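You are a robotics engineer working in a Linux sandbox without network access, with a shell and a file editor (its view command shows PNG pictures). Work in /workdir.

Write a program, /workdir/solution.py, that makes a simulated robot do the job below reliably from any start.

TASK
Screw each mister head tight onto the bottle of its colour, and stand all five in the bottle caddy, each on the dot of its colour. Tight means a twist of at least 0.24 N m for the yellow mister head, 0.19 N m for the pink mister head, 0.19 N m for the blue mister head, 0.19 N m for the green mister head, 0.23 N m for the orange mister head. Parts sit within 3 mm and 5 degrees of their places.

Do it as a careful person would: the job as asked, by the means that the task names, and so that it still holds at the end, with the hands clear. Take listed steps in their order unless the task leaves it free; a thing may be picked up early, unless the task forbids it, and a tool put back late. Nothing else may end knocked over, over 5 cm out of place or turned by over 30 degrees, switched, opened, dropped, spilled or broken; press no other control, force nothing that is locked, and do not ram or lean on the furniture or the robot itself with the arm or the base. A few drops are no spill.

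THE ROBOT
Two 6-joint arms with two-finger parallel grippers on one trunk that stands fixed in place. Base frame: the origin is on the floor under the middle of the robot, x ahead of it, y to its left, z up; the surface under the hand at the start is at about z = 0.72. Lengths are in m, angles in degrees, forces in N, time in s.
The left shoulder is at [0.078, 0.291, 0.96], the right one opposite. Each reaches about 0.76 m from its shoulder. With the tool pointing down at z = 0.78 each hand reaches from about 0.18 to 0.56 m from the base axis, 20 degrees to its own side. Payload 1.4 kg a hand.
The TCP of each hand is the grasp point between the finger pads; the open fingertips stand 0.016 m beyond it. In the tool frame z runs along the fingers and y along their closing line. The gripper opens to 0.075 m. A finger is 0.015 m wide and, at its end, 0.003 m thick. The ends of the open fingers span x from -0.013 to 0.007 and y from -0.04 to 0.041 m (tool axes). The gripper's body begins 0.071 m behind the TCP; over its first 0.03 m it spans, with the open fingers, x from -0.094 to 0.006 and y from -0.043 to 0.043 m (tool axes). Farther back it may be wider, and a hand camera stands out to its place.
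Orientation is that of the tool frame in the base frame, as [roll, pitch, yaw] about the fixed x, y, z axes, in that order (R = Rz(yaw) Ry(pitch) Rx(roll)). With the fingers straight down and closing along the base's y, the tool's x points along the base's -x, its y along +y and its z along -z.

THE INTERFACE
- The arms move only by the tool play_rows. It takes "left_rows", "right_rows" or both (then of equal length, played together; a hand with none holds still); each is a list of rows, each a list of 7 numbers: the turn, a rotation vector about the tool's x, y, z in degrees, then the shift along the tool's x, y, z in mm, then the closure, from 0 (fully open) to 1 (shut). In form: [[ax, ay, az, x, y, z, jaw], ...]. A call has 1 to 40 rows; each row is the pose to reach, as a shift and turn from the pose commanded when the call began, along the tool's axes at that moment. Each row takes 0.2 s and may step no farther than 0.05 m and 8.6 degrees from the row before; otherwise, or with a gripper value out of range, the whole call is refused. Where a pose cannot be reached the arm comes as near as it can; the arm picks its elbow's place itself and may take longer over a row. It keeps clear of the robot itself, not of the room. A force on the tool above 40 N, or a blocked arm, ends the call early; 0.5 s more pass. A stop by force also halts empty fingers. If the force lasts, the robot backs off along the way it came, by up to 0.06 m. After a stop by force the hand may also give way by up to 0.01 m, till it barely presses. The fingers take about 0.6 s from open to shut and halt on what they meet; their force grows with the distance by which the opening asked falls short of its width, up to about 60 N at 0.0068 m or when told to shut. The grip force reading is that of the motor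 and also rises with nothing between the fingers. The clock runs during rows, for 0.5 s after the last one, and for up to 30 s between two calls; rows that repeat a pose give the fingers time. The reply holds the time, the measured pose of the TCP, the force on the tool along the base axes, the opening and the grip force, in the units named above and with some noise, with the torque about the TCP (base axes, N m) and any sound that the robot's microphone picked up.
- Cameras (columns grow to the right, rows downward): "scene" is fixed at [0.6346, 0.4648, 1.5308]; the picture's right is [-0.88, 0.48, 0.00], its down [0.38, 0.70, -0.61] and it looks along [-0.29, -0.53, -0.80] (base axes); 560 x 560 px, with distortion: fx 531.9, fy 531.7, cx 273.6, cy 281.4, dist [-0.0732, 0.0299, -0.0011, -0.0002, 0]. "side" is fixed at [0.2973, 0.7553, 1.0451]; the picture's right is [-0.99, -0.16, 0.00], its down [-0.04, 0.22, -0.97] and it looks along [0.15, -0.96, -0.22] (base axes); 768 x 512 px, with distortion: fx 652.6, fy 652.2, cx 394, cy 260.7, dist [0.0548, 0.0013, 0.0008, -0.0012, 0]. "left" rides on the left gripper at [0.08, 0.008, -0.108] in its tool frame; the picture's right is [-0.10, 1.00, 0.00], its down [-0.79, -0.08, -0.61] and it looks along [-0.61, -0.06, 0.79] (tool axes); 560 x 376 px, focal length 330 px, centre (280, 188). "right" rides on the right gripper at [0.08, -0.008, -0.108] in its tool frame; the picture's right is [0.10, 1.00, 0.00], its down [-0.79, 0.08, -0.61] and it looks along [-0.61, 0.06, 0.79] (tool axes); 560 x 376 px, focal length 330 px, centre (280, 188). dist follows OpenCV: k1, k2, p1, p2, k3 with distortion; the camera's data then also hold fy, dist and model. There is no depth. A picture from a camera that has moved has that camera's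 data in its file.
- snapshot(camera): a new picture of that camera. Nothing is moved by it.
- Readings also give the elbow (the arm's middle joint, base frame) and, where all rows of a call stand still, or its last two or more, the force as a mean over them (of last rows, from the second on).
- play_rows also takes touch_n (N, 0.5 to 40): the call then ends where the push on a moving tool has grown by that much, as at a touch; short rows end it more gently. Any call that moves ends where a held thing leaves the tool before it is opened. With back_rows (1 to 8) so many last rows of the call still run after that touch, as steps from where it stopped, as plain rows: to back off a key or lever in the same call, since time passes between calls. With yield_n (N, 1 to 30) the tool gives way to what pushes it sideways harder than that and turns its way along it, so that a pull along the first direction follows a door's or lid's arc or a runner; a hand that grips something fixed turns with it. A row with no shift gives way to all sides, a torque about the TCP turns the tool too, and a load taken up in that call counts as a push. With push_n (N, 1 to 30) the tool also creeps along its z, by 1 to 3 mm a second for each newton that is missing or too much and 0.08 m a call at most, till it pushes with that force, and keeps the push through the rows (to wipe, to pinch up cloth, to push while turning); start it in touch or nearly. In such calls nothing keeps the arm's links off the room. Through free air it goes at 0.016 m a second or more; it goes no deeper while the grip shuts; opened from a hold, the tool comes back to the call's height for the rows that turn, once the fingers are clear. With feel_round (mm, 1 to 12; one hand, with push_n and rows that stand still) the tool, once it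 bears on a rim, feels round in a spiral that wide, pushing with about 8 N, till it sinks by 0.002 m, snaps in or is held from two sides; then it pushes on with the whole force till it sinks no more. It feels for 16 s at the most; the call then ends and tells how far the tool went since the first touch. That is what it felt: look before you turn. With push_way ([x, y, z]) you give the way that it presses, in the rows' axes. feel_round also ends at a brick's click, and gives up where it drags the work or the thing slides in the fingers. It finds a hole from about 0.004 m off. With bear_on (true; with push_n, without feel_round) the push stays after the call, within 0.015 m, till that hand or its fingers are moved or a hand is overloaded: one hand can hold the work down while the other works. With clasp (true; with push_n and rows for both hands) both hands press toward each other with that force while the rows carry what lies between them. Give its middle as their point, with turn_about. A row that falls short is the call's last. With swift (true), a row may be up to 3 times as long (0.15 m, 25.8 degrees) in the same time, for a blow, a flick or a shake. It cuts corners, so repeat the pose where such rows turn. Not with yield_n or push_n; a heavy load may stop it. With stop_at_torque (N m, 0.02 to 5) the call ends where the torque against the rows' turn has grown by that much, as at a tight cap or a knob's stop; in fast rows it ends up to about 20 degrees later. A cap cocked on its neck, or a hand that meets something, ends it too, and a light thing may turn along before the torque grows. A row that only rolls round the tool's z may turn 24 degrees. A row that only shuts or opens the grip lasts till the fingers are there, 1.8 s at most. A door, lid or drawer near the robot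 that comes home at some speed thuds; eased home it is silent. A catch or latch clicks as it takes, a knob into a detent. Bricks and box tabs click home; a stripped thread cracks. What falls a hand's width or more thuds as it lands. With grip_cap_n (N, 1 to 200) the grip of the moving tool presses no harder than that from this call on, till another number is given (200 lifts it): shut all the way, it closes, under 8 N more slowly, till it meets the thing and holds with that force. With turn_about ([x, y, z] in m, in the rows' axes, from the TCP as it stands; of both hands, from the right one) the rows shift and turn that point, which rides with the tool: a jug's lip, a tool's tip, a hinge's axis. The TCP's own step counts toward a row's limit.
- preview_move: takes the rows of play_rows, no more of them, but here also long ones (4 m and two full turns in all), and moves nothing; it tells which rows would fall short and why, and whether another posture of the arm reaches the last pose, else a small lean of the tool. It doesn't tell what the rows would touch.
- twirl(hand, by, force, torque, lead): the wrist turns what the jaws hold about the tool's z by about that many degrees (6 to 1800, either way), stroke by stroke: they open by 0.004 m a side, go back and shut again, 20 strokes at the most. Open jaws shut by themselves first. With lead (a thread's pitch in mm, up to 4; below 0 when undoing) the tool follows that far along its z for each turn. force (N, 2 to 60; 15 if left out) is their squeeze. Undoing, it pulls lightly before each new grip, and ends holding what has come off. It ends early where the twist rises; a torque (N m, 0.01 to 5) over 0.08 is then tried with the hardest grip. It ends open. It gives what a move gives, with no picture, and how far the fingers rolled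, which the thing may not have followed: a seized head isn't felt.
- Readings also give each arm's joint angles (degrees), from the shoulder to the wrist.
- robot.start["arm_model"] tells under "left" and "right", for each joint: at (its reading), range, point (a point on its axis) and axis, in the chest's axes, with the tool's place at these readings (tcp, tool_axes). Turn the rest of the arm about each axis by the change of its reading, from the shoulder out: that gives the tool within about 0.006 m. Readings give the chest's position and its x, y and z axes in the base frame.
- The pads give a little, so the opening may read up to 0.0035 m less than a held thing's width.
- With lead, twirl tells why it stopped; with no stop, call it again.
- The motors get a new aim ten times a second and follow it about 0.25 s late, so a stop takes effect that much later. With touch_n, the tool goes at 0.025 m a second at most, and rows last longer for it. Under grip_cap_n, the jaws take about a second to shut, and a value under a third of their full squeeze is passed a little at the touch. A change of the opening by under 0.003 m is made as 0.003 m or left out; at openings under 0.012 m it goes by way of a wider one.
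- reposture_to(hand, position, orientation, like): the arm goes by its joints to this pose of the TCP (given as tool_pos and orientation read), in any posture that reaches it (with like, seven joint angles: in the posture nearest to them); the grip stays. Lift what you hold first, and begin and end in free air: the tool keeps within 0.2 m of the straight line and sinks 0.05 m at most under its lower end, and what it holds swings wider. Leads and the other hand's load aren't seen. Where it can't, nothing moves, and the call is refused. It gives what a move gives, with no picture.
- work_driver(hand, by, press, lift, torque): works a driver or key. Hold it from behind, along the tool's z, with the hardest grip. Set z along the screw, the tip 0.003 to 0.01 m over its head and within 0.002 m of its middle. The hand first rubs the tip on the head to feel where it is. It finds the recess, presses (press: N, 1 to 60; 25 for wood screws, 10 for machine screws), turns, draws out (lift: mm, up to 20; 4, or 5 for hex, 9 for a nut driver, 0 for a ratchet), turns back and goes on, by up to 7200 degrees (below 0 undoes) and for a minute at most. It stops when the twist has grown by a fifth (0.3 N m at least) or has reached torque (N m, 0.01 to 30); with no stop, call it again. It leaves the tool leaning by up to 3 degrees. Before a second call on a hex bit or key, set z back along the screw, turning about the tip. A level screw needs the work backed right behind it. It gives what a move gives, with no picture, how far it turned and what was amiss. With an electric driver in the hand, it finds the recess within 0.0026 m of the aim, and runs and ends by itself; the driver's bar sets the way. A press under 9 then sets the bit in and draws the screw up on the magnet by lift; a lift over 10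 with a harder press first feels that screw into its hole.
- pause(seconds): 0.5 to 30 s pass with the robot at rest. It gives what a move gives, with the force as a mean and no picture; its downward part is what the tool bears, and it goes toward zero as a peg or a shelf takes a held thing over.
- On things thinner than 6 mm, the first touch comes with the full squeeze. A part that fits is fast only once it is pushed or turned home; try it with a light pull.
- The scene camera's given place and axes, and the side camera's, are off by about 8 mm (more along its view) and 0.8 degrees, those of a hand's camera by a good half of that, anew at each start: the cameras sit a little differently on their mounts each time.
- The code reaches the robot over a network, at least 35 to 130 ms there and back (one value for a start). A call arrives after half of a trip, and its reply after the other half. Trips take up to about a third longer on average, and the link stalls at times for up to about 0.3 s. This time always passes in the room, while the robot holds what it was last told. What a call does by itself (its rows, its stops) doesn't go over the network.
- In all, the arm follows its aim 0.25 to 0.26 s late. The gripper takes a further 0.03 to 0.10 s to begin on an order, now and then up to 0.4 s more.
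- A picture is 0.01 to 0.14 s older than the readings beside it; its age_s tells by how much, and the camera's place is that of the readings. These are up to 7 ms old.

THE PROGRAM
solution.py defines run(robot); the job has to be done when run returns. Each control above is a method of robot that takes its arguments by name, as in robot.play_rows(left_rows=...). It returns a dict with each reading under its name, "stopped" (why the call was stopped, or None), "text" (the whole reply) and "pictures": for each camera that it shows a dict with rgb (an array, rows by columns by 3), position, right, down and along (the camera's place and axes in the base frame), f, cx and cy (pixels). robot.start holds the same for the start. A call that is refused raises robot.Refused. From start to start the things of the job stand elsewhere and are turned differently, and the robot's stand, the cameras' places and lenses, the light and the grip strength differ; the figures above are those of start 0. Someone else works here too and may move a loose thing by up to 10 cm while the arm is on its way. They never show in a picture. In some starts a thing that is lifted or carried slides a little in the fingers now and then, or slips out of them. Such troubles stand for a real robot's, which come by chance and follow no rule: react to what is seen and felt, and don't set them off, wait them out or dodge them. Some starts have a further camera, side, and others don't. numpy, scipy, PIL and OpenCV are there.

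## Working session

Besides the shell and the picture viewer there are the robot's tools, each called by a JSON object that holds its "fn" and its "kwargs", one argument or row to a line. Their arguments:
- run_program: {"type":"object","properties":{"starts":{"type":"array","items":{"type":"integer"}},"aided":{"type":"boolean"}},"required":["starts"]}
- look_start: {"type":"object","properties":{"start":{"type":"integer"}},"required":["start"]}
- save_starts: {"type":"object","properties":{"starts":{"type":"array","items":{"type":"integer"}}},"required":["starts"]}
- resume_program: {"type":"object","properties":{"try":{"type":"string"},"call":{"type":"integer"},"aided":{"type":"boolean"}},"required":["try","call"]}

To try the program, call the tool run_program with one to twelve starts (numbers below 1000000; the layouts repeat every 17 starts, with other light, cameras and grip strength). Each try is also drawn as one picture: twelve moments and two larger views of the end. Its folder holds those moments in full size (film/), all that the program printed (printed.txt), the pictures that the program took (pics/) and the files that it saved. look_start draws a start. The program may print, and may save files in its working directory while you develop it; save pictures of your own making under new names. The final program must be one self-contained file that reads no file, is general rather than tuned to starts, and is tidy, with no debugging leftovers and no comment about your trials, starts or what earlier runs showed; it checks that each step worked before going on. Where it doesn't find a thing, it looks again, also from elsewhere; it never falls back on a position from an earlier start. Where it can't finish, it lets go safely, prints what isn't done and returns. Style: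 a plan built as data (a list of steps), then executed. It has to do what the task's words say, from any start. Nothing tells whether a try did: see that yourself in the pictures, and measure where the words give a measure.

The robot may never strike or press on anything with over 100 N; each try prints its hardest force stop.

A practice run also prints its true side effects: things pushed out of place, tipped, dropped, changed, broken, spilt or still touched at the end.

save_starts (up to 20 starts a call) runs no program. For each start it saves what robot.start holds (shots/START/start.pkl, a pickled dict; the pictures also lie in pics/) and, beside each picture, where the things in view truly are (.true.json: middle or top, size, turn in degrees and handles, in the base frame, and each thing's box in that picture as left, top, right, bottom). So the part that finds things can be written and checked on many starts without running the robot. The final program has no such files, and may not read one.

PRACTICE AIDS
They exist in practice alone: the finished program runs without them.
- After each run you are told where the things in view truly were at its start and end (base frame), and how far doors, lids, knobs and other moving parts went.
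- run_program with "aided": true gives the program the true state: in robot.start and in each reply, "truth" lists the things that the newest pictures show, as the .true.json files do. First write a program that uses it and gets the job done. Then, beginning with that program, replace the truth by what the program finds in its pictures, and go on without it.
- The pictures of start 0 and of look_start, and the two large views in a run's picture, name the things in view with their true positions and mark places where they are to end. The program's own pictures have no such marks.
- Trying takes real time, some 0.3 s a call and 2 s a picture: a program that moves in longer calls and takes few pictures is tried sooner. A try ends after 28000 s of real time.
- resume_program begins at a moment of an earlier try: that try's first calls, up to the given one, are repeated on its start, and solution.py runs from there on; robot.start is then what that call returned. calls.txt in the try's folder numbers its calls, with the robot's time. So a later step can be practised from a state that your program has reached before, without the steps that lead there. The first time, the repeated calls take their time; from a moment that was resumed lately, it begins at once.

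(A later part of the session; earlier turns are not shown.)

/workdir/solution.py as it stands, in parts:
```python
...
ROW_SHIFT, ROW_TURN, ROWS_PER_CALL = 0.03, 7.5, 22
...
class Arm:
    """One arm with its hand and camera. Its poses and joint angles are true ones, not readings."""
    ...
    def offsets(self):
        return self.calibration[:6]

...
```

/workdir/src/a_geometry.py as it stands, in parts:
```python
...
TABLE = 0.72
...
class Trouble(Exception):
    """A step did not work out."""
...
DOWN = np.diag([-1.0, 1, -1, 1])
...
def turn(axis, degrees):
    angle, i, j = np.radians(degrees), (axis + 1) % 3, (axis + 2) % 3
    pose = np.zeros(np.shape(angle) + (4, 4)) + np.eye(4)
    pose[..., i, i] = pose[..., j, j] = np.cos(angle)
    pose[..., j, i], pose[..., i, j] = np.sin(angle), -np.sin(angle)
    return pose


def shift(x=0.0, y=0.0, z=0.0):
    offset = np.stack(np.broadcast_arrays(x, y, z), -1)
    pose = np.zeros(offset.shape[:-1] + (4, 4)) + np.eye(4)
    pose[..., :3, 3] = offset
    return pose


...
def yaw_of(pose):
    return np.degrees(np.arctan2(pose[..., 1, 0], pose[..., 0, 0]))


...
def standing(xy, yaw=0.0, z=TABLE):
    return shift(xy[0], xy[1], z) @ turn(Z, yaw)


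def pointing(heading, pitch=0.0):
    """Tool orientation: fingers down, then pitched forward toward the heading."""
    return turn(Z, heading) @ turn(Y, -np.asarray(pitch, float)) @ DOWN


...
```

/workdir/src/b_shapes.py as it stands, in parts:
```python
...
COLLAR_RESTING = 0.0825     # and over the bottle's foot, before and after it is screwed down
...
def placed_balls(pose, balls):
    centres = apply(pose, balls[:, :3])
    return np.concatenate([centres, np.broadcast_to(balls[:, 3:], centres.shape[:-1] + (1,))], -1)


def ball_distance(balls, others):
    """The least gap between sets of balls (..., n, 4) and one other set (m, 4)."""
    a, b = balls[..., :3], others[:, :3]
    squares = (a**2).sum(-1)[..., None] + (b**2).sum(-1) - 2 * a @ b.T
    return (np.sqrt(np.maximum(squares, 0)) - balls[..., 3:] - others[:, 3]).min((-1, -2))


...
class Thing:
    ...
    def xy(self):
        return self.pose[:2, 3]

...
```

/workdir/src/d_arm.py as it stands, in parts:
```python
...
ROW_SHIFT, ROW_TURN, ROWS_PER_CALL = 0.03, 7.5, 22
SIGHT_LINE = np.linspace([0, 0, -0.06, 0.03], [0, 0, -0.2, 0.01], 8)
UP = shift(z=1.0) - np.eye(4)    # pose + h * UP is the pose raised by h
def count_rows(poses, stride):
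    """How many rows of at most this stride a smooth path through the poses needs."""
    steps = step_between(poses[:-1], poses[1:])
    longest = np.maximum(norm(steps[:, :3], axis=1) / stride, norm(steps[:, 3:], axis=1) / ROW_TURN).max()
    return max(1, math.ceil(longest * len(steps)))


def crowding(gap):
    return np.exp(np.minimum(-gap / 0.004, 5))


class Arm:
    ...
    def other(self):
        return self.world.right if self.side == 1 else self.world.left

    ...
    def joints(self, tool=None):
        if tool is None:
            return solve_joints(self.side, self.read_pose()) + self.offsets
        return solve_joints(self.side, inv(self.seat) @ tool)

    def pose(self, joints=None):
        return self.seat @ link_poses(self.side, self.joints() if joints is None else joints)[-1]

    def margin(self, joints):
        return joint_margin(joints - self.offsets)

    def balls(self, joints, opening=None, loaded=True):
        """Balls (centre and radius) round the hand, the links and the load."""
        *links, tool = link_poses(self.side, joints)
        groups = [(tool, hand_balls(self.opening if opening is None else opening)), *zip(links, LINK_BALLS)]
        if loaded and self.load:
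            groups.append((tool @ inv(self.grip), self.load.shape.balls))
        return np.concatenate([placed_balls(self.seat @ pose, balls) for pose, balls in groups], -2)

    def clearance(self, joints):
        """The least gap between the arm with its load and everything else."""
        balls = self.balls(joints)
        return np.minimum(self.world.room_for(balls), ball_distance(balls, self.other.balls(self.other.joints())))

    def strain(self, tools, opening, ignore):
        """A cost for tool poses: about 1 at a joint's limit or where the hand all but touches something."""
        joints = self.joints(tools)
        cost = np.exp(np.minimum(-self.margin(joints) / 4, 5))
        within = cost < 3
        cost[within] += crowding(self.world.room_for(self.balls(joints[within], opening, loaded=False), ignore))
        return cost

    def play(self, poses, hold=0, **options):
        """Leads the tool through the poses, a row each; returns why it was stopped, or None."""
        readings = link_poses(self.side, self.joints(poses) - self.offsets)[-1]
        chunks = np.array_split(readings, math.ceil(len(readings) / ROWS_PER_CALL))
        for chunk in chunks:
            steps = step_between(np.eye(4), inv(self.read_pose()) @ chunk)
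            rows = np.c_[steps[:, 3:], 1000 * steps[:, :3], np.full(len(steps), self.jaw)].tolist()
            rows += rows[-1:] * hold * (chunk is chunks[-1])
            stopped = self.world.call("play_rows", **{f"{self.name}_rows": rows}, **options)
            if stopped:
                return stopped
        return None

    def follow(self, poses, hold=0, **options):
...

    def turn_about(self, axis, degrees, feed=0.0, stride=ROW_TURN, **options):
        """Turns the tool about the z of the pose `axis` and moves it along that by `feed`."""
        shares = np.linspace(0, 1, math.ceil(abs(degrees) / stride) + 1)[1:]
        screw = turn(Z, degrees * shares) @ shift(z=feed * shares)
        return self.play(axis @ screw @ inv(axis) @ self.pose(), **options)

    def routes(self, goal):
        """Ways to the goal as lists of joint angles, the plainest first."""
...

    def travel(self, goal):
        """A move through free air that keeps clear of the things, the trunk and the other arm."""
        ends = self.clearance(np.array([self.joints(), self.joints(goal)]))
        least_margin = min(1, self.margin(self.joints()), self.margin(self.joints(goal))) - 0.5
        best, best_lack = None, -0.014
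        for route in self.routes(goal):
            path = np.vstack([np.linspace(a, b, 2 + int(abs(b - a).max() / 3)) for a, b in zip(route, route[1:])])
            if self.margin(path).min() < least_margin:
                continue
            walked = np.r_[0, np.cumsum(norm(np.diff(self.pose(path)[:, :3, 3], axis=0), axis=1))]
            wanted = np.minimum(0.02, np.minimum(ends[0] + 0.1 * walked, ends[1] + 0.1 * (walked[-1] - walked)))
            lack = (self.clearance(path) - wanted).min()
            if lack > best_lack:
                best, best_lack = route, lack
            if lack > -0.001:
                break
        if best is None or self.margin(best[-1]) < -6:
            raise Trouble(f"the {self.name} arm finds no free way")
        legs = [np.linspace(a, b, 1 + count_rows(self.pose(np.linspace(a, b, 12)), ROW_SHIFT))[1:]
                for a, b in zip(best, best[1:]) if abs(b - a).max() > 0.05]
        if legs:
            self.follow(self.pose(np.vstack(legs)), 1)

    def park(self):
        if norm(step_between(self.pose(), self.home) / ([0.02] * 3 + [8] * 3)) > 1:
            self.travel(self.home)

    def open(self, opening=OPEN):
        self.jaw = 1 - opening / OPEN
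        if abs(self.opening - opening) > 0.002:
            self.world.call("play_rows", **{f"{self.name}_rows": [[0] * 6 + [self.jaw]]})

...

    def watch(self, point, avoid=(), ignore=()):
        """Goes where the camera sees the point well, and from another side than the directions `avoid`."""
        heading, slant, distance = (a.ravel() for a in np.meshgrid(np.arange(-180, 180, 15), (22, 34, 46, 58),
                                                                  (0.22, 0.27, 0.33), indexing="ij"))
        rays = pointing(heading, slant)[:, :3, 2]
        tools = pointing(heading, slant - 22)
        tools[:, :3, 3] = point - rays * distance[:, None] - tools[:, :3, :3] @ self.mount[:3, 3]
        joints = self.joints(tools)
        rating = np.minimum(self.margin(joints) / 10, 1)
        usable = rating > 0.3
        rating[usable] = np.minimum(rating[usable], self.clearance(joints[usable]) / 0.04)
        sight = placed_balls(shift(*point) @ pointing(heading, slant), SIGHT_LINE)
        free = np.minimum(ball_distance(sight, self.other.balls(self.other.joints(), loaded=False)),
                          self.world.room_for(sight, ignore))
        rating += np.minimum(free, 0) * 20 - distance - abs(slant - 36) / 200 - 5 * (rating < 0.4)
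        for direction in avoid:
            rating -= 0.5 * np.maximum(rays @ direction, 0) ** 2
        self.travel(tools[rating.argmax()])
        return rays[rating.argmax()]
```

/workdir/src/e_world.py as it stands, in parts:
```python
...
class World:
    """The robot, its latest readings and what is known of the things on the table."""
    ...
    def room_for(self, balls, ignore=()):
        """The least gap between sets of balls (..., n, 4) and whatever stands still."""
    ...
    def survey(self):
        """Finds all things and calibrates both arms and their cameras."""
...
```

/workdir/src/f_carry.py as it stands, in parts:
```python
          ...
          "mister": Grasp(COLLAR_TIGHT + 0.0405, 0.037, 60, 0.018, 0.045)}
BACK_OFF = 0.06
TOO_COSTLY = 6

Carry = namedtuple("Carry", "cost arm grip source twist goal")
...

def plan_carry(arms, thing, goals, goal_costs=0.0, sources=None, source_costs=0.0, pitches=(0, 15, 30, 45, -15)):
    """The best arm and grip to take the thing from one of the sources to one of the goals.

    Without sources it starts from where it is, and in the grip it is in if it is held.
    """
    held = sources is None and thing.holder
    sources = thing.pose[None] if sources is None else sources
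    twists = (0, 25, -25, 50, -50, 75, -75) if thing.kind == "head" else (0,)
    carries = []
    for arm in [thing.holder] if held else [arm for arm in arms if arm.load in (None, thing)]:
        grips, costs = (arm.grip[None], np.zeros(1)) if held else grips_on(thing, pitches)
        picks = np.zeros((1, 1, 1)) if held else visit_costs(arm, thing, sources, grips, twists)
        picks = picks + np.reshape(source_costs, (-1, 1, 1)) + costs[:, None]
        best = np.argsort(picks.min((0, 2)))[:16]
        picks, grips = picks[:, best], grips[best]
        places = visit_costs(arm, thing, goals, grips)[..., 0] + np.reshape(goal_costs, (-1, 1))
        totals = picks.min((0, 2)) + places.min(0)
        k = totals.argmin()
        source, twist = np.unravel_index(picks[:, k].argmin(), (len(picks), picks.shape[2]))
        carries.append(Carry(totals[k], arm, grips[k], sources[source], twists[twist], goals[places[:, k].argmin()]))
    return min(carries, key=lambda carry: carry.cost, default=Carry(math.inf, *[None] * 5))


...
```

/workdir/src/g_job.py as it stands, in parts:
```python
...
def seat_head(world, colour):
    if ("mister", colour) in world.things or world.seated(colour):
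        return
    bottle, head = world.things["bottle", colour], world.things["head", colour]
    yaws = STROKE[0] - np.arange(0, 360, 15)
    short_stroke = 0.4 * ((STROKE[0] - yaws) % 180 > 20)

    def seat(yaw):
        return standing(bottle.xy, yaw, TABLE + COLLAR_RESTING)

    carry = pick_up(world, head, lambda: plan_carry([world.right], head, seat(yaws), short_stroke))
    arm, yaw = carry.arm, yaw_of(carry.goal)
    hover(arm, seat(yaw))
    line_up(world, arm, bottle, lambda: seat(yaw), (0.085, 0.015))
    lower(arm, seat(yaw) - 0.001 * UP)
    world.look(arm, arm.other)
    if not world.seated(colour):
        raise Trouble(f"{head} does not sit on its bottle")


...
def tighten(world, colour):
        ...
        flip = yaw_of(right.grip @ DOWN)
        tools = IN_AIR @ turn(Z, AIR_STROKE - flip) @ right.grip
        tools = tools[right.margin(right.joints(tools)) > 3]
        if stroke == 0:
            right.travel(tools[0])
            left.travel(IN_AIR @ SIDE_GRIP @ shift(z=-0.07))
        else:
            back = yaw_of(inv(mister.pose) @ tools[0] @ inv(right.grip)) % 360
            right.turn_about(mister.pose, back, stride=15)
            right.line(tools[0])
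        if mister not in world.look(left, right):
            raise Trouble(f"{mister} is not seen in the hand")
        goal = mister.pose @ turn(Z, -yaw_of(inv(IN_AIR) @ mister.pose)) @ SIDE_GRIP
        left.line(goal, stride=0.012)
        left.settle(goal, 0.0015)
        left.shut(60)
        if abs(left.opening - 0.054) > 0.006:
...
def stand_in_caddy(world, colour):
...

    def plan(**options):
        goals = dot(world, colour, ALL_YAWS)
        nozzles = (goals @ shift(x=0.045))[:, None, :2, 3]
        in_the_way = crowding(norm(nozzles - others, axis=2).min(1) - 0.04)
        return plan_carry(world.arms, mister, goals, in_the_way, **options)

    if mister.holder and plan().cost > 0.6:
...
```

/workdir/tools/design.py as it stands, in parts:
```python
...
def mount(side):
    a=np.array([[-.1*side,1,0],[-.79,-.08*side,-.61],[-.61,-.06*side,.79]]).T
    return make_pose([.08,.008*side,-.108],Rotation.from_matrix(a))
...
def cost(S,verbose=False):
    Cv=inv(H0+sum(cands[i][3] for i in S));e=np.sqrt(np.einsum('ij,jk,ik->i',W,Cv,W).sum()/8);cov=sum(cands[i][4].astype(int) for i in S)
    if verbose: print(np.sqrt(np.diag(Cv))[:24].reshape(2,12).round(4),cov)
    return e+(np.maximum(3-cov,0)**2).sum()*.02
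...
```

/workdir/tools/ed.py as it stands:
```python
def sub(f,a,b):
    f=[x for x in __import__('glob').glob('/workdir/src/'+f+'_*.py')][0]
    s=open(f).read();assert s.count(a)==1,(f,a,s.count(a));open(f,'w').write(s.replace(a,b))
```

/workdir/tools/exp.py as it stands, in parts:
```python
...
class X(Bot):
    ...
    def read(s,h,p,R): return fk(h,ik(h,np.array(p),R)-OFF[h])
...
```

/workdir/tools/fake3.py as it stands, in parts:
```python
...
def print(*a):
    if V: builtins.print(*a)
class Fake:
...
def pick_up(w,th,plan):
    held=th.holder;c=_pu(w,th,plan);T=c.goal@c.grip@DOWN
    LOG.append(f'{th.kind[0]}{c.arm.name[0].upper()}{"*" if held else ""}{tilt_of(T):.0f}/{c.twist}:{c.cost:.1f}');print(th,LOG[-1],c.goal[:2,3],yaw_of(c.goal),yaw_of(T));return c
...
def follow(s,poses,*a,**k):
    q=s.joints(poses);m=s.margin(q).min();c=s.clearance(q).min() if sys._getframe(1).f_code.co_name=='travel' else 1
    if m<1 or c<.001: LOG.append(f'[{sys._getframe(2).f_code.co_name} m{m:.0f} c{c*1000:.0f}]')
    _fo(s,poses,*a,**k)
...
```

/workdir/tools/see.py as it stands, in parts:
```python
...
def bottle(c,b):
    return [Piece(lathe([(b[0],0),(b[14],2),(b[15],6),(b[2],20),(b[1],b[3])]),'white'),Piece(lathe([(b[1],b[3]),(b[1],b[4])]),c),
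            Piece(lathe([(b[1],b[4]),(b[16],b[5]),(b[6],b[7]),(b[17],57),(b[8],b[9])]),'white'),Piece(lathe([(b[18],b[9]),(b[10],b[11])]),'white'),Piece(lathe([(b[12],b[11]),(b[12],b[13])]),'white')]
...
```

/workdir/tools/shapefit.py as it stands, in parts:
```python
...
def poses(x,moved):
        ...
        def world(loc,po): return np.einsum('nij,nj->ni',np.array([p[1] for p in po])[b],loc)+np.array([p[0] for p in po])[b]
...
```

```bash
cd /workdir; python - <<'E'
exec(open('/workdir/tools/ed.py').read())
sub('g',"right.turn_about(mister.pose, back, stride=15)","right.turn_about(mister.pose, back)")
sub('d',"def turn_about(self, axis, degrees, feed=0.0, stride=ROW_TURN, **options):","def turn_about(self, axis, degrees, feed=0.0, **options):")
sub('d',"math.ceil(abs(degrees) / stride)","math.ceil(abs(degrees) / ROW_TURN)")
sub('f',"def plan_carry(arms, thing, goals, goal_costs=0.0, sources=None, source_costs=0.0, pitches=(0, 15, 30, 45, -15)):","def plan_carry(arms, thing, goals, dislike=None, sources=None, source_costs=0.0, pitches=(0, 15, 30, 45, -15)):")
sub('f',"""    Without sources it starts from where it is, and in the grip it is in if it is held.
""","""    Without sources it starts from where it is, and in the grip it is in if it is held.
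    dislike(goal, grip) adds to the cost.
""")
sub('f',"[..., 0] + np.reshape(goal_costs, (-1, 1))","[..., 0] + (dislike(goals[:, None], grips) if dislike else 0)")
sub('g','''    yaws = STROKE[0] - np.arange(0, 360, 15)
    short_stroke = 0.4 * ((STROKE[0] - yaws) % 180 > 20)

    def seat(yaw):
        return standing(bottle.xy, yaw, TABLE + COLLAR_RESTING)

    carry = pick_up(world, head, lambda: plan_carry([world.right], head, seat(yaws), short_stroke))
''','''
    def seat(yaw):
        return standing(bottle.xy, yaw, TABLE + COLLAR_RESTING)

    def regrasps(goal, grip):
        lost = (STROKE[0] + 5 - yaw_of(goal @ grip @ DOWN)) % 360
        return 0.25 * (lost > 25) + 0.4 * (lost % 180 > 25)

    carry = pick_up(world, head, lambda: plan_carry([world.right], head, seat(STROKE[0] + ALL_YAWS), regrasps))
''')
sub('g','''    def plan(**options):
        goals = dot(world, colour, ALL_YAWS)
        nozzles = (goals @ shift(x=0.045))[:, None, :2, 3]
        in_the_way = crowding(norm(nozzles - others, axis=2).min(1) - 0.04)
        return plan_carry(world.arms, mister, goals, in_the_way, **options)
''','''    def in_the_way(goal, _):
        return crowding(norm((goal @ shift(x=0.045))[..., None, :2, 3] - others, axis=-1).min(-1) - 0.04)

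    def plan(**options):
        return plan_carry(world.arms, mister, dot(world, colour, ALL_YAWS), in_the_way, **options)
''')
E
(timeout 550 python tools/fake3.py 0 1 2 3 4 5 6 7 8 > out/1.txt 2>&1 &); timeout 550 python tools/fake3.py 9 10 11 12 13 14 15 16 > out/2.txt; sleep 20; cat out/1.txt out/2.txt
```

```text
0 calls 19 rows 144 pics 4 cpu 3 
     bL0/0:0.0 hR0/0:0.2 bda: seat(yaw), (0.085, 0.015))
    ~~~~~~~^^^^^^^^^^^^^^^^^^^^^^^^^^^^^^^^^^^^^^^^^^^^^^^^^^^^^^^
  File "/workdir/src/f_carry.py", line 135, in line_up
    tried.append(arm.other.watch(goal()[:3, 3] + [0, 0, 0.04], tried, [support]))
                 ~~~~~~~~~~~~~~~^^^^^^^^^^^^^^^^^^^^^^^^^^^^^^^^^^^^^^^^^^^^^^^^
  File "/workdir/src/d_arm.py", line 206, in watch
    self.travel(tools[rating.argmax()])
    ~~~~~~~~~~~^^^^^^^^^^^^^^^^^^^^^^^^
  File "/workdir/src/d_arm.py", line 157, in travel
    raise Trouble(f"the {self.name} arm finds no free way")
Trouble: the left arm finds no free way

1 calls 324 rows 2667 pics 110 cpu 21 
     bL0/0:0.0 hR0/0:0.1 mR*0/0:0.0 mL0/0:0.0 
     bL15/0:0.1 hR0/0:0.1 mR*0/0:0.0 mL15/0:0.1 
     bL0/0:0.0 hR15/-25:0.2 mR*0/0:0.0 mR*0/0:0.1 
     bL0/0:0.0 hR0/0:0.1 mR*0/0:0.0 mL0/0:0.0 
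     bL0/0:0.0 hR0/0:0.1 mR*0/0:0.0 mR*0/0:0.0
2 calls 333 rows 2666 pics 112 cpu 16 
     bL0/0:0.0 hR15/-25:0.5 mR*0/0:0.0 mL0/0:0.0 
     bL30/0:0.2 hR0/0:0.1 [park m1 c18] mR*0/0:0.0 mL15/0:0.1 
     bL0/0:0.0 [grasp m-5 c31] [grasp m-1 c1000] hR15/-25:4.5 mR*0/0:0.0 mR*0/0:0.1 
     bL15/0:0.1 hR0/0:0.1 [park m1 c18] mR*0/0:0.0 mL0/0:0.0 
     bL0/0:0.0 hR15/-25:0.2 mR*0/0:0.0 mR*0/0:0.0
3 calls 328 rows 2714 pics 109 cpu 18 
     bL0/0:0.0 hR15/0:0.2 [watch m3 c-61] [park m4 c-12] mR*0/0:0.0 mL0/0:0.0 
     bL30/0:0.2 hR0/0:0.1 mR*0/0:0.0 mL15/0:0.1 
     bL0/0:0.0 hR30/-25:0.3 mR*0/0:0.0 mR*0/0:0.1 
     bL0/0:0.0 hR0/0:0.1 mR*0/0:0.0 mR*0/0:0.1 
     bL0/0:0.0 [hover m1 c17] hR15/0:0.2 mR*0/0:0.0 mR*0/0:0.0
4 calls 333 rows 2573 pics 113 cpu 15 
     bL0/0:0.0 hR15/0:0.2 mR*0/0:0.0 mL0/0:0.0 
     bL0/0:0.0 hR0/0:0.1 [watch m3 c-56] [park m5 c-45] mR*0/0:0.0 mL0/0:0.1 
     bL0/0:0.0 hR15/0:0.2 mR*0/0:0.0 mR*0/0:0.1 
     bL0/0:0.0 hR15/0:0.2 mR*0/0:0.0 mL0/0:0.0 
     bL0/0:0.0 hR15/0:0.2 mR*0/0:0.0 mR*0/0:0.1
5 calls 91 rows 737 pics 28 cpu 6 
     bL0/0:0.0 hR30/-25:0.4 mR*0/0:0.0 mL0/0:0.0 
     bL0/0:0.0 hR0/0:0.2 bda: seat(yaw), (0.085, 0.015))
    ~~~~~~~^^^^^^^^^^^^^^^^^^^^^^^^^^^^^^^^^^^^^^^^^^^^^^^^^^^^^^^
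  File "/workdir/src/f_carry.py", line 135, in line_up
    tried.append(arm.other.watch(goal()[:3, 3] + [0, 0, 0.04], tried, [support]))
                 ~~~~~~~~~~~~~~~^^^^^^^^^^^^^^^^^^^^^^^^^^^^^^^^^^^^^^^^^^^^^^^^
  File "/workdir/src/d_arm.py", line 206, in watch
    self.travel(tools[rating.argmax()])
    ~~~~~~~~~~~^^^^^^^^^^^^^^^^^^^^^^^^
  File "/workdir/src/d_arm.py", line 157, in travel
    raise Trouble(f"the {self.name} arm finds no free way")
Trouble: the left arm finds no free way

6 calls 344 rows 2794 pics 115 cpu 17 
     bL0/0:0.0 hR15/0:0.3 [watch m2 c-23] [park m4 c-15] mR*0/0:0.0 mL15/0:0.1 
     bL45/0:0.4 hR0/0:0.2 mR*0/0:0.0 mL30/0:0.2 
     bL0/0:0.0 hR30/-25:0.3 mR*0/0:0.0 mL30/0:0.2 
     bL15/0:0.1 hR0/0:0.2 mR*0/0:0.0 mL0/0:0.1 
     bL0/0:0.0 hR15/0:0.2 mR*0/0:0.0 mR*0/0:0.1
7 calls 326 rows 2697 pics 110 cpu 21 
     bL0/0:0.0 hR0/0:0.2 mR*0/0:0.0 mL0/0:0.0 
     bL30/0:0.2 hR0/0:0.1 mR*0/0:0.0 mL15/0:0.1 
     bL0/0:0.0 hR30/-25:0.3 mR*0/0:0.0 mR*0/0:0.4 
     bL0/0:0.0 hR0/0:0.1 mR*0/0:0.0 mL0/0:0.0 
     bL0/0:0.0 hR0/0:0.1 mR*0/0:0.0 mR*0/0:0.0
8 calls 309 rows 2512 pics 105 cpu 14 
     bL0/0:0.0 hR0/0:0.1 [hover m1 c14] [park m1 c24] mR*0/0:0.0 mL0/0:0.0 
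     bL15/0:0.1 hR0/0:0.1 [park m1 c24] mR*0/0:0.0 mR*0/0:0.2 
     bL0/0:0.0 hR30/-25:0.3 mR*0/0:0.0 mR*0/0:0.1 
     bL0/0:0.0 hR0/0:0.1 [park m1 c24] mR*0/0:0.0 mR*0/0:0.2 
     bL0/0:0.0 hR15/0:0.2 mR*0/0:0.0 mR*0/0:0.0
9 calls 298 rows 2474 pics 103 cpu 20 
     bL0/0:0.0 hR0/0:0.1 mR*0/0:0.0 mL0/0:0.0 
     bL15/0:0.1 hR0/0:0.1 mR*0/0:0.0 mR*0/0:0.5 
     bL0/0:0.0 hR0/0:0.1 mR*0/0:0.0 mR*0/0:0.0 
     bL0/0:0.0 hR0/0:0.1 mR*0/0:0.0 mR*0/0:0.1 
     bL0/0:0.0 hR0/0:0.1 mR*0/0:0.0 mR*0/0:0.0
10 calls 337 rows 2627 pics 114 cpu 15 
     bL0/0:0.0 hR30/-25:0.3 mR*0/0:0.0 mL0/0:0.0 
     bL0/0:0.0 hR15/0:0.2 mR*0/0:0.0 mL0/0:0.0 
     bL0/0:0.0 hR45/-25:0.6 mR*0/0:0.0 mR*0/0:0.2 
     bL0/0:0.0 hR15/0:0.2 mR*0/0:0.0 mL0/0:0.0 
     bL0/0:0.0 hR30/0:0.2 mR*0/0:0.0 mR*0/0:0.0
11 calls 344 rows 2661 pics 116 cpu 16 
     bL0/0:0.0 hR15/0:0.2 mR*0/0:0.0 mL15/0:0.1 
     bL30/0:0.2 hR0/0:0.1 mR*0/0:0.0 mL15/0:0.1 
     bL0/0:0.0 hR30/0:0.2 mR*0/0:0.0 mR15/0:0.1 
     bL0/0:0.0 hR15/0:0.2 mR*0/0:0.0 mL0/0:0.0 
     bL0/0:0.0 hR15/0:0.2 mR*0/0:0.0 mR*0/0:0.1
12 calls 335 rows 2707 pics 112 cpu 17 
     bL0/0:0.0 hR15/-25:0.3 mR*0/0:0.0 mL0/0:0.0 
     bL15/0:0.1 hR0/0:0.1 [watch m2 c-71] [park m3 c-45] mR*0/0:0.0 mL15/0:0.1 
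     bL0/0:0.0 hR30/-25:0.3 mR*0/0:0.0 mR*0/0:0.3 
     bL0/0:0.0 hR0/0:0.1 [watch m2 c-71] [park m3 c-45] mR*0/0:0.0 mL0/0:0.0 
     bL0/0:0.0 hR15/0:0.2 mR*0/0:0.0 mR*0/0:0.1
13 calls 66 rows 525 pics 18 cpu 5 
     bL0/0:0.0 hR15/-25:0.8 mR*0/0:0.0 mL0/0:0.0 45, 0.005))
    ~~~~~~~^^^^^^^^^^^^^^^^^^^^^^^^^^^^^^^^^^^^^^^^^^^^^^^^^^^^^^^^^^^^^^^^^^^^^^^^^^
  File "/workdir/src/f_carry.py", line 135, in line_up
    tried.append(arm.other.watch(goal()[:3, 3] + [0, 0, 0.04], tried, [support]))
                 ~~~~~~~~~~~~~~~^^^^^^^^^^^^^^^^^^^^^^^^^^^^^^^^^^^^^^^^^^^^^^^^
  File "/workdir/src/d_arm.py", line 206, in watch
    self.travel(tools[rating.argmax()])
    ~~~~~~~~~~~^^^^^^^^^^^^^^^^^^^^^^^^
  File "/workdir/src/d_arm.py", line 157, in travel
    raise Trouble(f"the {self.name} arm finds no free way")
Trouble: the right arm finds no free way

14 calls 304 rows 2532 pics 104 cpu 15 
     bL0/0:0.0 hR0/0:0.1 [watch m-66 c20] mR*0/0:0.0 mL0/0:0.0 
     bL0/0:0.1 hR0/0:0.1 [watch m-66 c20] mR*0/0:0.0 mR*0/0:0.3 
     bL0/0:0.0 hR30/0:0.2 mR*0/0:0.0 mR*0/0:0.1 
     bL0/0:0.0 hR0/0:0.2 [watch m-66 c20] mR*0/0:0.0 mR*0/0:0.2 
     bL0/0:0.0 hR0/0:0.1 [watch m-66 c20] mR*0/0:0.0 mR*0/0:0.0
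15 calls 269 rows 2173 pics 87 cpu 17 
     bL0/0:0.0 hR0/0:0.2 mR*0/0:0.0 mL0/0:0.0 
     bL15/0:0.1 hR0/0:0.1 mR*0/0:0.0 mL15/0:0.1 
     bL0/0:0.0 hR15/-25:0.2 mR*0/0:0.0 mR15/0:0.1 
     bL0/0:0.0 hR0/0:0.1 mR*0/0:0.0 mL0/0:0.0 45, 0.005))
    ~~~~~~~^^^^^^^^^^^^^^^^^^^^^^^^^^^^^^^^^^^^^^^^^^^^^^^^^^^^^^^^^^^^^^^^^^^^^^^^^^
  File "/workdir/src/f_carry.py", line 135, in line_up
    tried.append(arm.other.watch(goal()[:3, 3] + [0, 0, 0.04], tried, [support]))
                 ~~~~~~~~~~~~~~~^^^^^^^^^^^^^^^^^^^^^^^^^^^^^^^^^^^^^^^^^^^^^^^^
  File "/workdir/src/d_arm.py", line 206, in watch
    self.travel(tools[rating.argmax()])
    ~~~~~~~~~~~^^^^^^^^^^^^^^^^^^^^^^^^
  File "/workdir/src/d_arm.py", line 157, in travel
    raise Trouble(f"the {self.name} arm finds no free way")
Trouble: the right arm finds no free way

16 calls 339 rows 2654 pics 115 cpu 20 
     bL0/0:0.0 hR15/0:0.2 mR*0/0:0.0 mL0/0:0.1 
     bL15/0:0.1 hR0/0:0.1 mR*0/0:0.0 mL15/0:0.1 
     bL0/0:0.0 hR15/0:0.2 mR*0/0:0.0 mR30/0:0.2 
     bL0/0:0.0 hR15/0:0.2 mR*0/0:0.0 mL0/0:0.0 
     bL0/0:0.0 hR0/0:0.1 mR*0/0:0.0 mR*0/0:0.1
```

```bash
cd /workdir; python - <<'E'
exec(open('/workdir/tools/ed.py').read())
s=open('src/d_arm.py').read()
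s=s[:s.index('    def watch(self')]+'''    def watch(self, point, avoid=(), ignore=()):
        """Goes where the camera sees the point well, and from another side than the directions `avoid`."""
        heading, slant, roll, distance = (a.ravel() for a in np.meshgrid(
            np.arange(-180, 180, 15), (20, 32, 44, 56, 68), (-50, -25, 0, 25, 50), (0.2, 0.25, 0.3, 0.36)))
        sights = shift(*point) @ pointing(heading, slant)
        tools = sights @ shift(z=-distance) @ turn(Z, roll) @ turn(Y, 22) @ shift(*-self.mount[:3, 3])
        cost = np.exp(np.minimum(-self.margin(self.joints(tools)) / 4, 5)) + 3 * distance + abs(slant - 48) / 100
        for direction in avoid:
            cost += np.maximum(sights[:, :3, 2] @ direction, 0) ** 4
        best = np.argsort(cost)[:400]
        line = placed_balls(sights[best], SIGHT_LINE)
        free = np.minimum(ball_distance(line, self.other.balls(self.other.joints(), loaded=False)),
                          self.world.room_for(line, ignore))
        cost = cost[best] + crowding(self.clearance(self.joints(tools[best])) - 0.02) - 25 * np.minimum(free, 0)
        if cost.min() > TOO_COSTLY:
            raise Trouble(f"the {self.name} camera finds no free view")
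        self.travel(tools[best[cost.argmin()]])
        print("   watch", self.name, cost.min().round(2), *(a[best[cost.argmin()]] for a in (heading, slant, roll, distance)), free[cost.argmin()].round(3))
        return sights[best[cost.argmin()], :3, 2]


'''
open('src/d_arm.py','w').write(s)
sub('f','TOO_COSTLY = 6\n','')
sub('d','SIGHT_LINE =','TOO_COSTLY = 6\nSIGHT_LINE =')
sub('d','''            if self.margin(path).min() < least_margin:
                continue
            walked = np.r_[0, np.cumsum(norm(np.diff(self.pose(path)[:, :3, 3], axis=0), axis=1))]
''','''            poses = self.pose(path)
            if self.margin(self.joints(poses)).min() < least_margin:
                continue
            walked = np.r_[0, np.cumsum(norm(np.diff(poses[:, :3, 3], axis=0), axis=1))]
''')
E
python - <<'E'
exec(open('/workdir/tools/dev.py').read())
T=pointing(0,40)@turn(Y,22);print(T[:3,2],pointing(0,18)[:3,2])
E
timeout 300 python tools/fake3.py 0 13 -v | grep -v "lift\|proof\|stroke\|off dot"
```

```text
[ 0.309   0.     -0.9511] [ 0.309   0.     -0.9511]
the yellow bottle bL0/0:0.0 [ 0.252 -0.   ] -75.0 25.0
the yellow head hR0/0:0.2 [ 0.252 -0.   ] -40.0 140.0
   watch left 0.96 -90 68 -50 0.25 0.036
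the yellow mister mR*0/0:0.0 [ 0.252 -0.   ] 130.0 -50.00000000000002
the yellow mister mL0/0:0.0 [0.4402 0.1078] 59.99999999999999 -120.00000000000001
0 calls 61 rows 484 pics 17 cpu 5 
     bL0/0:0.0 hR0/0:0.2 mR*0/0:0.0 mL0/0:0.0 5))
    ~~~~~~~^^^^^^^^^^^^^^^^^^^^^^^^^^^^^^^^^^^^^^^^^^^^^^^^^^^^^^^^^^^^^^^^^^^^^^^^^^
  File "/workdir/src/f_carry.py", line 134, in line_up
    tried.append(arm.other.watch(goal()[:3, 3] + [0, 0, 0.04], tried, [support]))
                 ~~~~~~~~~~~~~~~^^^^^^^^^^^^^^^^^^^^^^^^^^^^^^^^^^^^^^^^^^^^^^^^
  File "/workdir/src/d_arm.py", line 207, in watch
    self.travel(tools[best[cost.argmin()]])
    ~~~~~~~~~~~^^^^^^^^^^^^^^^^^^^^^^^^^^^^
  File "/workdir/src/d_arm.py", line 159, in travel
    raise Trouble(f"the {self.name} arm finds no free way")
Trouble: the right arm finds no free way

the yellow bottle bL0/0:0.0 [ 0.26 -0.  ] -75.0 25.0
the yellow head hR15/-25:0.8 [0.26 0.  ] -40.0 140.0
   watch left 0.97 -105 68 -50 0.25 0.036
the yellow mister mR*0/0:0.0 [ 0.26 -0.  ] 130.0 -50.000000000000036
the yellow mister mL0/0:0.0 [0.4234 0.1038] 59.99999999999999 -120.00000000000001
13 calls 66 rows 513 pics 18 cpu 5 
     bL0/0:0.0 hR15/-25:0.8 mR*0/0:0.0 mL0/0:0.0 5))
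    ~~~~~~~^^^^^^^^^^^^^^^^^^^^^^^^^^^^^^^^^^^^^^^^^^^^^^^^^^^^^^^^^^^^^^^^^^^^^^^^^^
  File "/workdir/src/f_carry.py", line 134, in line_up
    tried.append(arm.other.watch(goal()[:3, 3] + [0, 0, 0.04], tried, [support]))
                 ~~~~~~~~~~~~~~~^^^^^^^^^^^^^^^^^^^^^^^^^^^^^^^^^^^^^^^^^^^^^^^^
  File "/workdir/src/d_arm.py", line 207, in watch
    self.travel(tools[best[cost.argmin()]])
    ~~~~~~~~~~~^^^^^^^^^^^^^^^^^^^^^^^^^^^^
  File "/workdir/src/d_arm.py", line 159, in travel
    raise Trouble(f"the {self.name} arm finds no free way")
Trouble: the right arm finds no free way
```

```bash
cd /workdir; cat > /tmp/c.py <<'E'
import sys;sys.argv=['x']
exec(open('/workdir/tools/fake3.py').read())
_t=Arm.travel
def tr(s,goal):
    try: _t(s,goal)
    except Trouble:
        builtins.print(s.name,goal[:3,3],s.joints(),s.joints(goal),s.other.pose()[:3,3],s.other.joints())
        p=np.linspace(s.joints(),s.joints(goal),10);builtins.print(s.margin(s.joints(s.pose(p))).round(),(s.clearance(p)*1000).round());raise
Arm.travel=tr
for k in(0,13):
    f=Fake(k);f.k=k;w=World(f);f.w=w;LOG=[]
    try:
        for st in PLAN: st.action(w,st.colour)
    except Trouble: pass
E
timeout 100 python /tmp/c.py
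```

```text
right [0.3437 0.1142 0.8434] [-21.578   -0.0654 104.6666  75.3988  90.     -21.578 ] [ 66.1933  60.0219  53.9335  52.4454 132.3695   4.3934] [0.4402 0.1078 0.8867] [ 33.1254  35.5955  79.059   65.3454  90.     -86.8746]
[ 8. 10. 13. 15. 18. 21. 23. 26. 28. 30.] [136. 163. 147. 109.  82.  37. -46. -51. -32.  38.]
right [0.3279 0.1094 0.844 ] [-22.3431  -1.9889 106.5541  75.4349  90.     -22.3431] [ 68.628   56.4132  60.5434  51.633  132.8969   7.6245] [0.4234 0.1038 0.8867] [ 35.6156  31.2777  85.9238  62.7985  90.     -84.3844]
[10. 13. 15. 18. 21. 23. 26. 29. 31. 34.] [136. 162. 160. 110.  72.  30. -56. -49. -34.  39.]
```

```bash
cd /workdir; python - <<'E'
exec(open('/workdir/tools/ed.py').read())
s=open('src/d_arm.py').read()
a=s.index('    def travel(self');b=s.index('    def park(self')
s=s[:a]+'''    def way_to(self, goal, tries=200):
        """The first route that keeps clear of the things, the trunk and the other arm, or one that nearly does."""
        ends = np.array([self.joints(), self.joints(goal)])
        gaps, least_margin = self.clearance(ends), min(1, *self.margin(ends)) - 0.5
        best, best_lack = None, -0.008
        for route in itertools.islice(self.routes(goal), tries if self.margin(ends[1]) > -6 else 0):
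            path = np.vstack([np.linspace(a, b, 2 + int(abs(b - a).max() / 3)) for a, b in itertools.pairwise(route)])
            poses = self.pose(path)
            if self.margin(self.joints(poses)).min() < least_margin:
                continue
            walked = np.r_[0, np.cumsum(norm(np.diff(poses[:, :3, 3], axis=0), axis=1))]
            wanted = np.minimum(0.02, np.minimum(gaps[0] + 0.1 * walked, gaps[1] + 0.1 * (walked[-1] - walked)))
            lack = (self.clearance(path) - wanted).min()
            if lack > best_lack:
                best, best_lack = route, lack
            if lack > -0.001:
                break
        return best

    def travel(self, goal):
        """A move through free air."""
        route = self.way_to(goal)
        if route is None:
            raise Trouble(f"the {self.name} arm finds no free way")
        legs = [np.linspace(a, b, 1 + count_rows(self.pose(np.linspace(a, b, 12)), ROW_SHIFT))[1:]
                for a, b in itertools.pairwise(route) if abs(b - a).max() > 0.05]
        if legs:
            self.follow(self.pose(np.vstack(legs)), 1)

'''+s[b:]
a=s.index('        cost = np.exp(np.minimum(-self.margin(self.joints(tools)) / 4, 5)) + 3')
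s=s[:a]+'''        joints = self.joints(tools)
        cost = straining(self.margin(joints)) + 3 * distance + abs(slant - 48) / 100
        cost += abs(joints - self.joints(self.home))[:, 0] / 200
        for direction in avoid:
            cost += np.maximum(sights[:, :3, 2] @ direction, 0) ** 4
        best = np.argsort(cost)[:400]
        line = placed_balls(sights[best], SIGHT_LINE)
        free = np.minimum(ball_distance(line, self.other.balls(self.other.joints(), loaded=False)),
                          self.world.room_for(line, ignore))
        cost[best] += crowding((self.clearance(joints[best]) - 0.02) / 3) - 25 * np.minimum(free, 0)
        for k in best[np.argsort(cost[best])][:30]:
            if cost[k] < TOO_COSTLY and self.way_to(tools[k], 16):
                self.travel(tools[k])
                print("   watch", self.name, cost[k].round(2), heading[k], slant[k], roll[k], distance[k])
                return sights[k, :3, 2]
        raise Trouble(f"the {self.name} camera finds no free view")


'''
open('src/d_arm.py','w').write(s)
sub('d','''        cost = np.exp(np.minimum(-self.margin(joints) / 4, 5))
''','''        cost = straining(self.margin(joints))
''')
sub('d','''def crowding(gap):
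''','''def straining(margin):
    """A cost that is 1 at a joint's limit."""
    return np.exp(np.minimum(-margin / 4, 5))


def crowding(gap):
    """A cost that is 1 at a touch."""
''')
sub('d','''"""A cost for tool poses: about 1 at a joint's limit or where the hand all but touches something."""''','''"""What the tool poses cost, for being near the joints' limits and near things."""''')
sub('f',"pitches=(0, 15, 30, 45, -15)","pitches=(0, 10, 20, 30, 40, 50, -15)")
sub('f',"BACK_OFF = 0.06","BACK_OFF = 0.055")
E
(timeout 550 python tools/fake3.py 0 1 2 3 4 5 6 7 8 > out/1.txt 2>&1 &); timeout 550 python tools/fake3.py 9 10 11 12 13 14 15 16 > out/2.txt; sleep 25; cat out/1.txt out/2.txt | sed 's/mR\*0\/0:0.0 m/m/; s/\/0:/:/g' | tr -d '\n' | sed 's/\([0-9]* calls\)/\n\1/g; s/     */| /g'
```

```text
0 calls 324 rows 2508 pics 111 cpu 18| bL0:0.0 hR0:0.2 mL0:0.0| bL20:0.1 hR0:0.1 mL10:0.1| bL0:0.0 hR20/-25:0.2 mR*0:0.2| bL0:0.0 hR0:0.1 mL0:0.0| bL0:0.0 hR10:0.2 mR*0:0.
11 calls 323 rows 2569 pics 110 cpu 20| bL0:0.0 hR0:0.1 mL0:0.0| bL20:0.1 hR0:0.1 mL10:0.1| bL0:0.0 hR20/-25:0.2 mR*0:0.1| bL0:0.0 hR0:0.1 mL0:0.0| bL0:0.0 hR0:0.1 mR*0:0.
02 calls 328 rows 2538 pics 112 cpu 17| bL0:0.0 hR20/-25:0.4 mL0:0.0| bL30:0.2 hR0:0.1 mL10:0.1| bL0:0.0 [grasp m-3 c20] [grasp m0 c1000] hR40/-25:2.3 mR*0:0.1| bL20:0.1 hR0:0.1 mL0:0.0| bL0:0.0 hR20/-25:0.2 mR*0:0.
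03 calls 323 rows 2584 pics 109 cpu 18| bL0:0.0 hR15:0.2 mL0:0.0| bL20:0.1 hR0:0.1 mL10:0.1| bL0:0.0 hR30/-25:0.3 mR*0:0.1| bL0:0.0 hR0:0.1 mR*0:0.1| bL0:0.0 [hover m1 c17] hR20:0.2 mR*0:0.
04 calls 331 rows 2509 pics 113 cpu 18| bL0:0.0 hR20:0.2 mL0:0.0| bL0:0.0 hR0:0.1 mL0:0.1| bL0:0.0 hR20:0.2 mR*0:0.1| bL0:0.0 hR20:0.2 mL0:0.0| bL0:0.0 hR10:0.1 mR*0:0.
05 calls 146 rows 1091 pics 48 cpu 9| bL0:0.0 hR30/-25:0.4 mL0:0.0| bL0:0.0 hR10:0.1 mR*0:0.5| bL0:0.0 st.colour)| ~~~~~~~~~^^^^^^^^^^^^^  File "/workdir/src/g_job.py", line 57, in seat_head| carry = pick_up(world, head, lambda: plan_carry([world.right], head, seat(STROKE[0] + ALL_YAWS), regrasps))  File "/workdir/tools/fake3.py", line 48, in pick_up| held=th.holder;c=_pu(w,th,plan);T=c.goal@c.grip@DOWN| ~~~^^^^^^^^^^^  File "/workdir/src/f_carry.py", line 92, in pick_up| carry = grasp(world, thing, plan)  File "/workdir/src/f_carry.py", line 67, in grasp| raise Trouble(f"no way to carry {thing} was found")Trouble: no way to carry the blue head was found
6 calls 342 rows 2647 pics 115 cpu 17| bL0:0.0 hR20/-25:0.2 mL20:0.1| bL40:0.5 hR0:0.2 mL20:0.1| bL0:0.0 hR30/-25:0.3 mR20:0.1| bL20:0.1 hR0:0.2 mL0:0.1| bL0:0.0 hR20:0.2 mR*0:0.
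17 calls 318 rows 2512 pics 110 cpu 15| bL0:0.0 hR0:0.2 mL0:0.0| bL30:0.2 hR0:0.1 mL10:0.1| bL0:0.0 hR20/-25:0.2 mR*0:0.3| bL0:0.0 hR0:0.1 mL0:0.0| bL0:0.0 hR0:0.1 mR*0:0.
08 calls 305 rows 2394 pics 105 cpu 15| bL0:0.0 hR0:0.1 [hover m1 c14] mL0:0.0| bL10:0.1 hR0:0.1 mR*0:0.2| bL0:0.0 hR40:0.3 mR*0:0.1| bL0:0.0 hR0:0.1 mR*0:0.2| bL0:0.0 hR10:0.1 mR*0:0.
09 calls 294 rows 2364 pics 103 cpu 17| bL0:0.0 hR0:0.1 mL0:0.0| bL15:0.1 hR0:0.1 mR*0:0.4| bL0:0.0 hR0:0.1 mR*0:0.0| bL0:0.0 hR0:0.1 mR*0:0.1| bL0:0.0 hR0:0.1 mR*0:0.
010 calls 329 rows 2558 pics 108 cpu 19| bL0:0.0 hR30/-25:0.3 mL0:0.0| bL0:0.0 hR10:0.2 mL0:0.0| bL0:0.0 hR50/-25:0.4 mR*0:0.2| bL0:0.0 hR20:0.2 mL0:0.0| bL0:0.0 hR30:0.2 mR*0:0.0 workdir/src/g_job.py", line 193, in stand_in_caddy| line_up(world, arm, world.caddy, lambda: dot(world, colour, yaw), (0.045, 0.005))| ~~~~~~~^^^^^^^^^^^^^^^^^^^^^^^^^^^^^^^^^^^^^^^^^^^^^^^^^^^^^^^^^^^^^^^^^^^^^^^^^^  File "/workdir/src/f_carry.py", line 134, in line_up| tried.append(arm.other.watch(goal()[:3, 3] + [0, 0, 0.04], tried, [support]))| ~~~~~~~~~~~~~~~^^^^^^^^^^^^^^^^^^^^^^^^^^^^^^^^^^^^^^^^^^^^^^^^  File "/workdir/src/d_arm.py", line 223, in watch| raise Trouble(f"the {self.name} camera finds no free view")Trouble: the left camera finds no free view
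11 calls 348 rows 2609 pics 117 cpu 18| bL0:0.0 hR20:0.2 mL10:0.1| bL20:0.1 hR10:0.1 mL20:0.1| bL0:0.0 hR30:0.2 mR20:0.1| bL0:0.0 hR20:0.2 mL0:0.0| bL0:0.0 hR10:0.2 mR*0:0.
112 calls 331 rows 2580 pics 112 cpu 20| bL0:0.0 hR20/-25:0.2 mL0:0.0| bL20:0.1 hR0:0.1 mL10:0.1| bL0:0.0 hR30/-25:0.3 mR*0:0.2| bL0:0.0 hR0:0.1 mL0:0.0| bL0:0.0 hR10:0.2 mR*0:0.
113 calls 150 rows 1123 pics 50 cpu 9| bL0:0.0 hR20/-25:0.6 mL0:0.0| bL0:0.0 hR0:0.1 mL0:0.1| bL0:0.0 st.colour)| ~~~~~~~~~^^^^^^^^^^^^^  File "/workdir/src/g_job.py", line 57, in seat_head| carry = pick_up(world, head, lambda: plan_carry([world.right], head, seat(STROKE[0] + ALL_YAWS), regrasps))  File "/workdir/tools/fake3.py", line 48, in pick_up| held=th.holder;c=_pu(w,th,plan);T=c.goal@c.grip@DOWN| ~~~^^^^^^^^^^^  File "/workdir/src/f_carry.py", line 92, in pick_up| carry = grasp(world, thing, plan)  File "/workdir/src/f_carry.py", line 67, in grasp| raise Trouble(f"no way to carry {thing} was found")Trouble: no way to carry the blue head was found
14 calls 301 rows 2423 pics 104 cpu 15| bL0:0.0 hR0:0.1 mL0:0.0| bL0:0.1 hR0:0.1 mR*0:0.3| bL0:0.0 hR20:0.2 mR*0:0.1| bL0:0.0 hR0:0.2 mR*0:0.1| bL0:0.0 hR0:0.1 mR*0:0.
015 calls 334 rows 2608 pics 114 cpu 19| bL0:0.0 hR0:0.2 mL0:0.0| bL20:0.1 hR0:0.1 mL10:0.1| bL0:0.0 hR20/-25:0.2 mR20:0.1| bL0:0.0 hR0:0.1 mL0:0.0| bL0:0.0 hR10:0.2 mR*0:0.
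116 calls 337 rows 2575 pics 115 cpu 17| bL0:0.0 hR20:0.2 mL0:0.0| bL20:0.1 hR0:0.1 mL20:0.1| bL0:0.0 hR10:0.1 mR20:0.1| bL0:0.0 hR20:0.2 mL0:0.0| bL0:0.0 hR0:0.1 mR*0:0.1
```

```bash
cd /workdir; cat > /tmp/c.py <<'E'
import sys;sys.argv=['x']
exec(open('/workdir/tools/fake3.py').read())
P=builtins.print
for k in(2,5,13):
    f=Fake(k);f.k=k;w=World(f);f.w=w;LOG=[];w.survey();a=w.right
    P(k,a.offsets.round(1),[(t.colour,t.xy.round(3),round(yaw_of(t.pose))) for t in w.things.values() if t.kind=='head'])
    del w.things['head','yellow'],w.things['head','pink']
    th=w.things['head','blue']
    for h in(0,180):
      for p in(0,15,30,45,60,-15,-30):
        g=shift(z=.0405)@pointing(h,p);T=th.pose@g@shift(z=[0,-.03,-.055]);q=a.joints(T)
        if a.margin(q)[0]<-10: continue
        L=th.pose@shift(z=.09)@turn(Z,np.array([0,-25,-50,-75]))@g
        P('  ',h,p,'q',q[0].round(),'m',a.margin(q).round(),'c',(1000*w.room_for(a.balls(q,.037,False),[th])).round(),'lift m',a.margin(a.joints(L)).round())
E
timeout 100 python /tmp/c.py
```

```text
2 [ 0.   0.   0.  -4.1  1.   2.3] [('yellow', array([ 0.497, -0.19 ]), 100), ('pink', array([ 0.361, -0.141]), -80), ('blue', array([ 0.526, -0.113]), -80), ('green', array([ 0.414, -0.204]), 100), ('orange', array([ 0.444, -0.127]), -80)]
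   0 0 q [16. 64. 38. 78. 90. 96.] m [  6.  -3. -12.] c [12. 40. 50.] lift m [-16. -17. -28. -56.]
   0 -15 q [12. 63. 44. 72. 75. 92.] m [12.  5. -3.] c [11. 39. 53.] lift m [-14.   2. -26. -55.]
   0 -30 q [ 8. 65. 46. 70. 60. 87.] m [14.  7.  0.] c [11. 37. 51.] lift m [-13.   3. -27. -55.]
   180 15 q [ 21.  66.  33.  78.  75. -78.] m [  6.  -8. -10.] c [13. 40. 48.] lift m [-13. -10. -10. -10.]
   180 30 q [ 16.  62.  42.  72.  60. -83.] m [12.  4. -5.] c [14. 39. 52.] lift m [-12.  16.  33.  39.]
   180 45 q [ 12.  62.  46.  70.  45. -88.] m [13.  5. -4.] c [16. 37. 49.] lift m [-13.  36.  59.  67.]
   180 60 q [  8.  67.  44.  74.  30. -95.] m [ 10.  -2. -17.] c [18. 34. 43.] lift m [-15.  35.  56.  63.]
5 [ 0.   0.   0.  -2.1 -4.5 -1.2] [('yellow', array([ 0.53 , -0.182]), 93), ('pink', array([ 0.399, -0.118]), -87), ('blue', array([ 0.567, -0.109]), -87), ('green', array([ 0.446, -0.187]), 93), ('orange', array([ 0.483, -0.114]), -87)]
   0 -30 q [ 8. 72. 33. 73. 60. 95.] m [  9.   0. -10.] c [11. 37. 48.] lift m [-10.  -8. -38. -58.]
   180 45 q [ 11.  70.  31.  71.  46. -78.] m [  7.  -5. -10.] c [16. 37. 45.] lift m [-10.  35.  53.  58.]
   180 60 q [  8.  68.  40.  64.  30. -81.] m [ 16.   8. -10.] c [18. 34. 45.] lift m [-10.  45.  68.  72.]
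13 [ 0.   0.   0.  -2.4 -4.2  4.5] [('yellow', array([ 0.526, -0.206]), 97), ('pink', array([ 0.393, -0.152]), -83), ('blue', array([ 0.559, -0.131]), -83), ('green', array([ 0.442, -0.217]), 97), ('orange', array([ 0.476, -0.142]), -83)]
   0 -15 q [ 9. 75. 21. 84. 75. 92.] m [ -3. -10. -10.] c [11. 37. 42.] lift m [-11.   3. -25. -53.]
   0 -30 q [ 5. 74. 28. 79. 60. 88.] m [  4. -10. -10.] c [11. 36. 43.] lift m [-10.   5. -25. -54.]
   180 45 q [  9.  72.  26.  79.  45. -87.] m [  2. -10. -10.] c [16. 35. 38.] lift m [-10.  35.  56.  63.]
   180 60 q [  5.  77.  23.  83.  30. -94.] m [ -1. -10. -14.] c [18. 30. 29.] lift m [-12.  40.  61.  68.]
```

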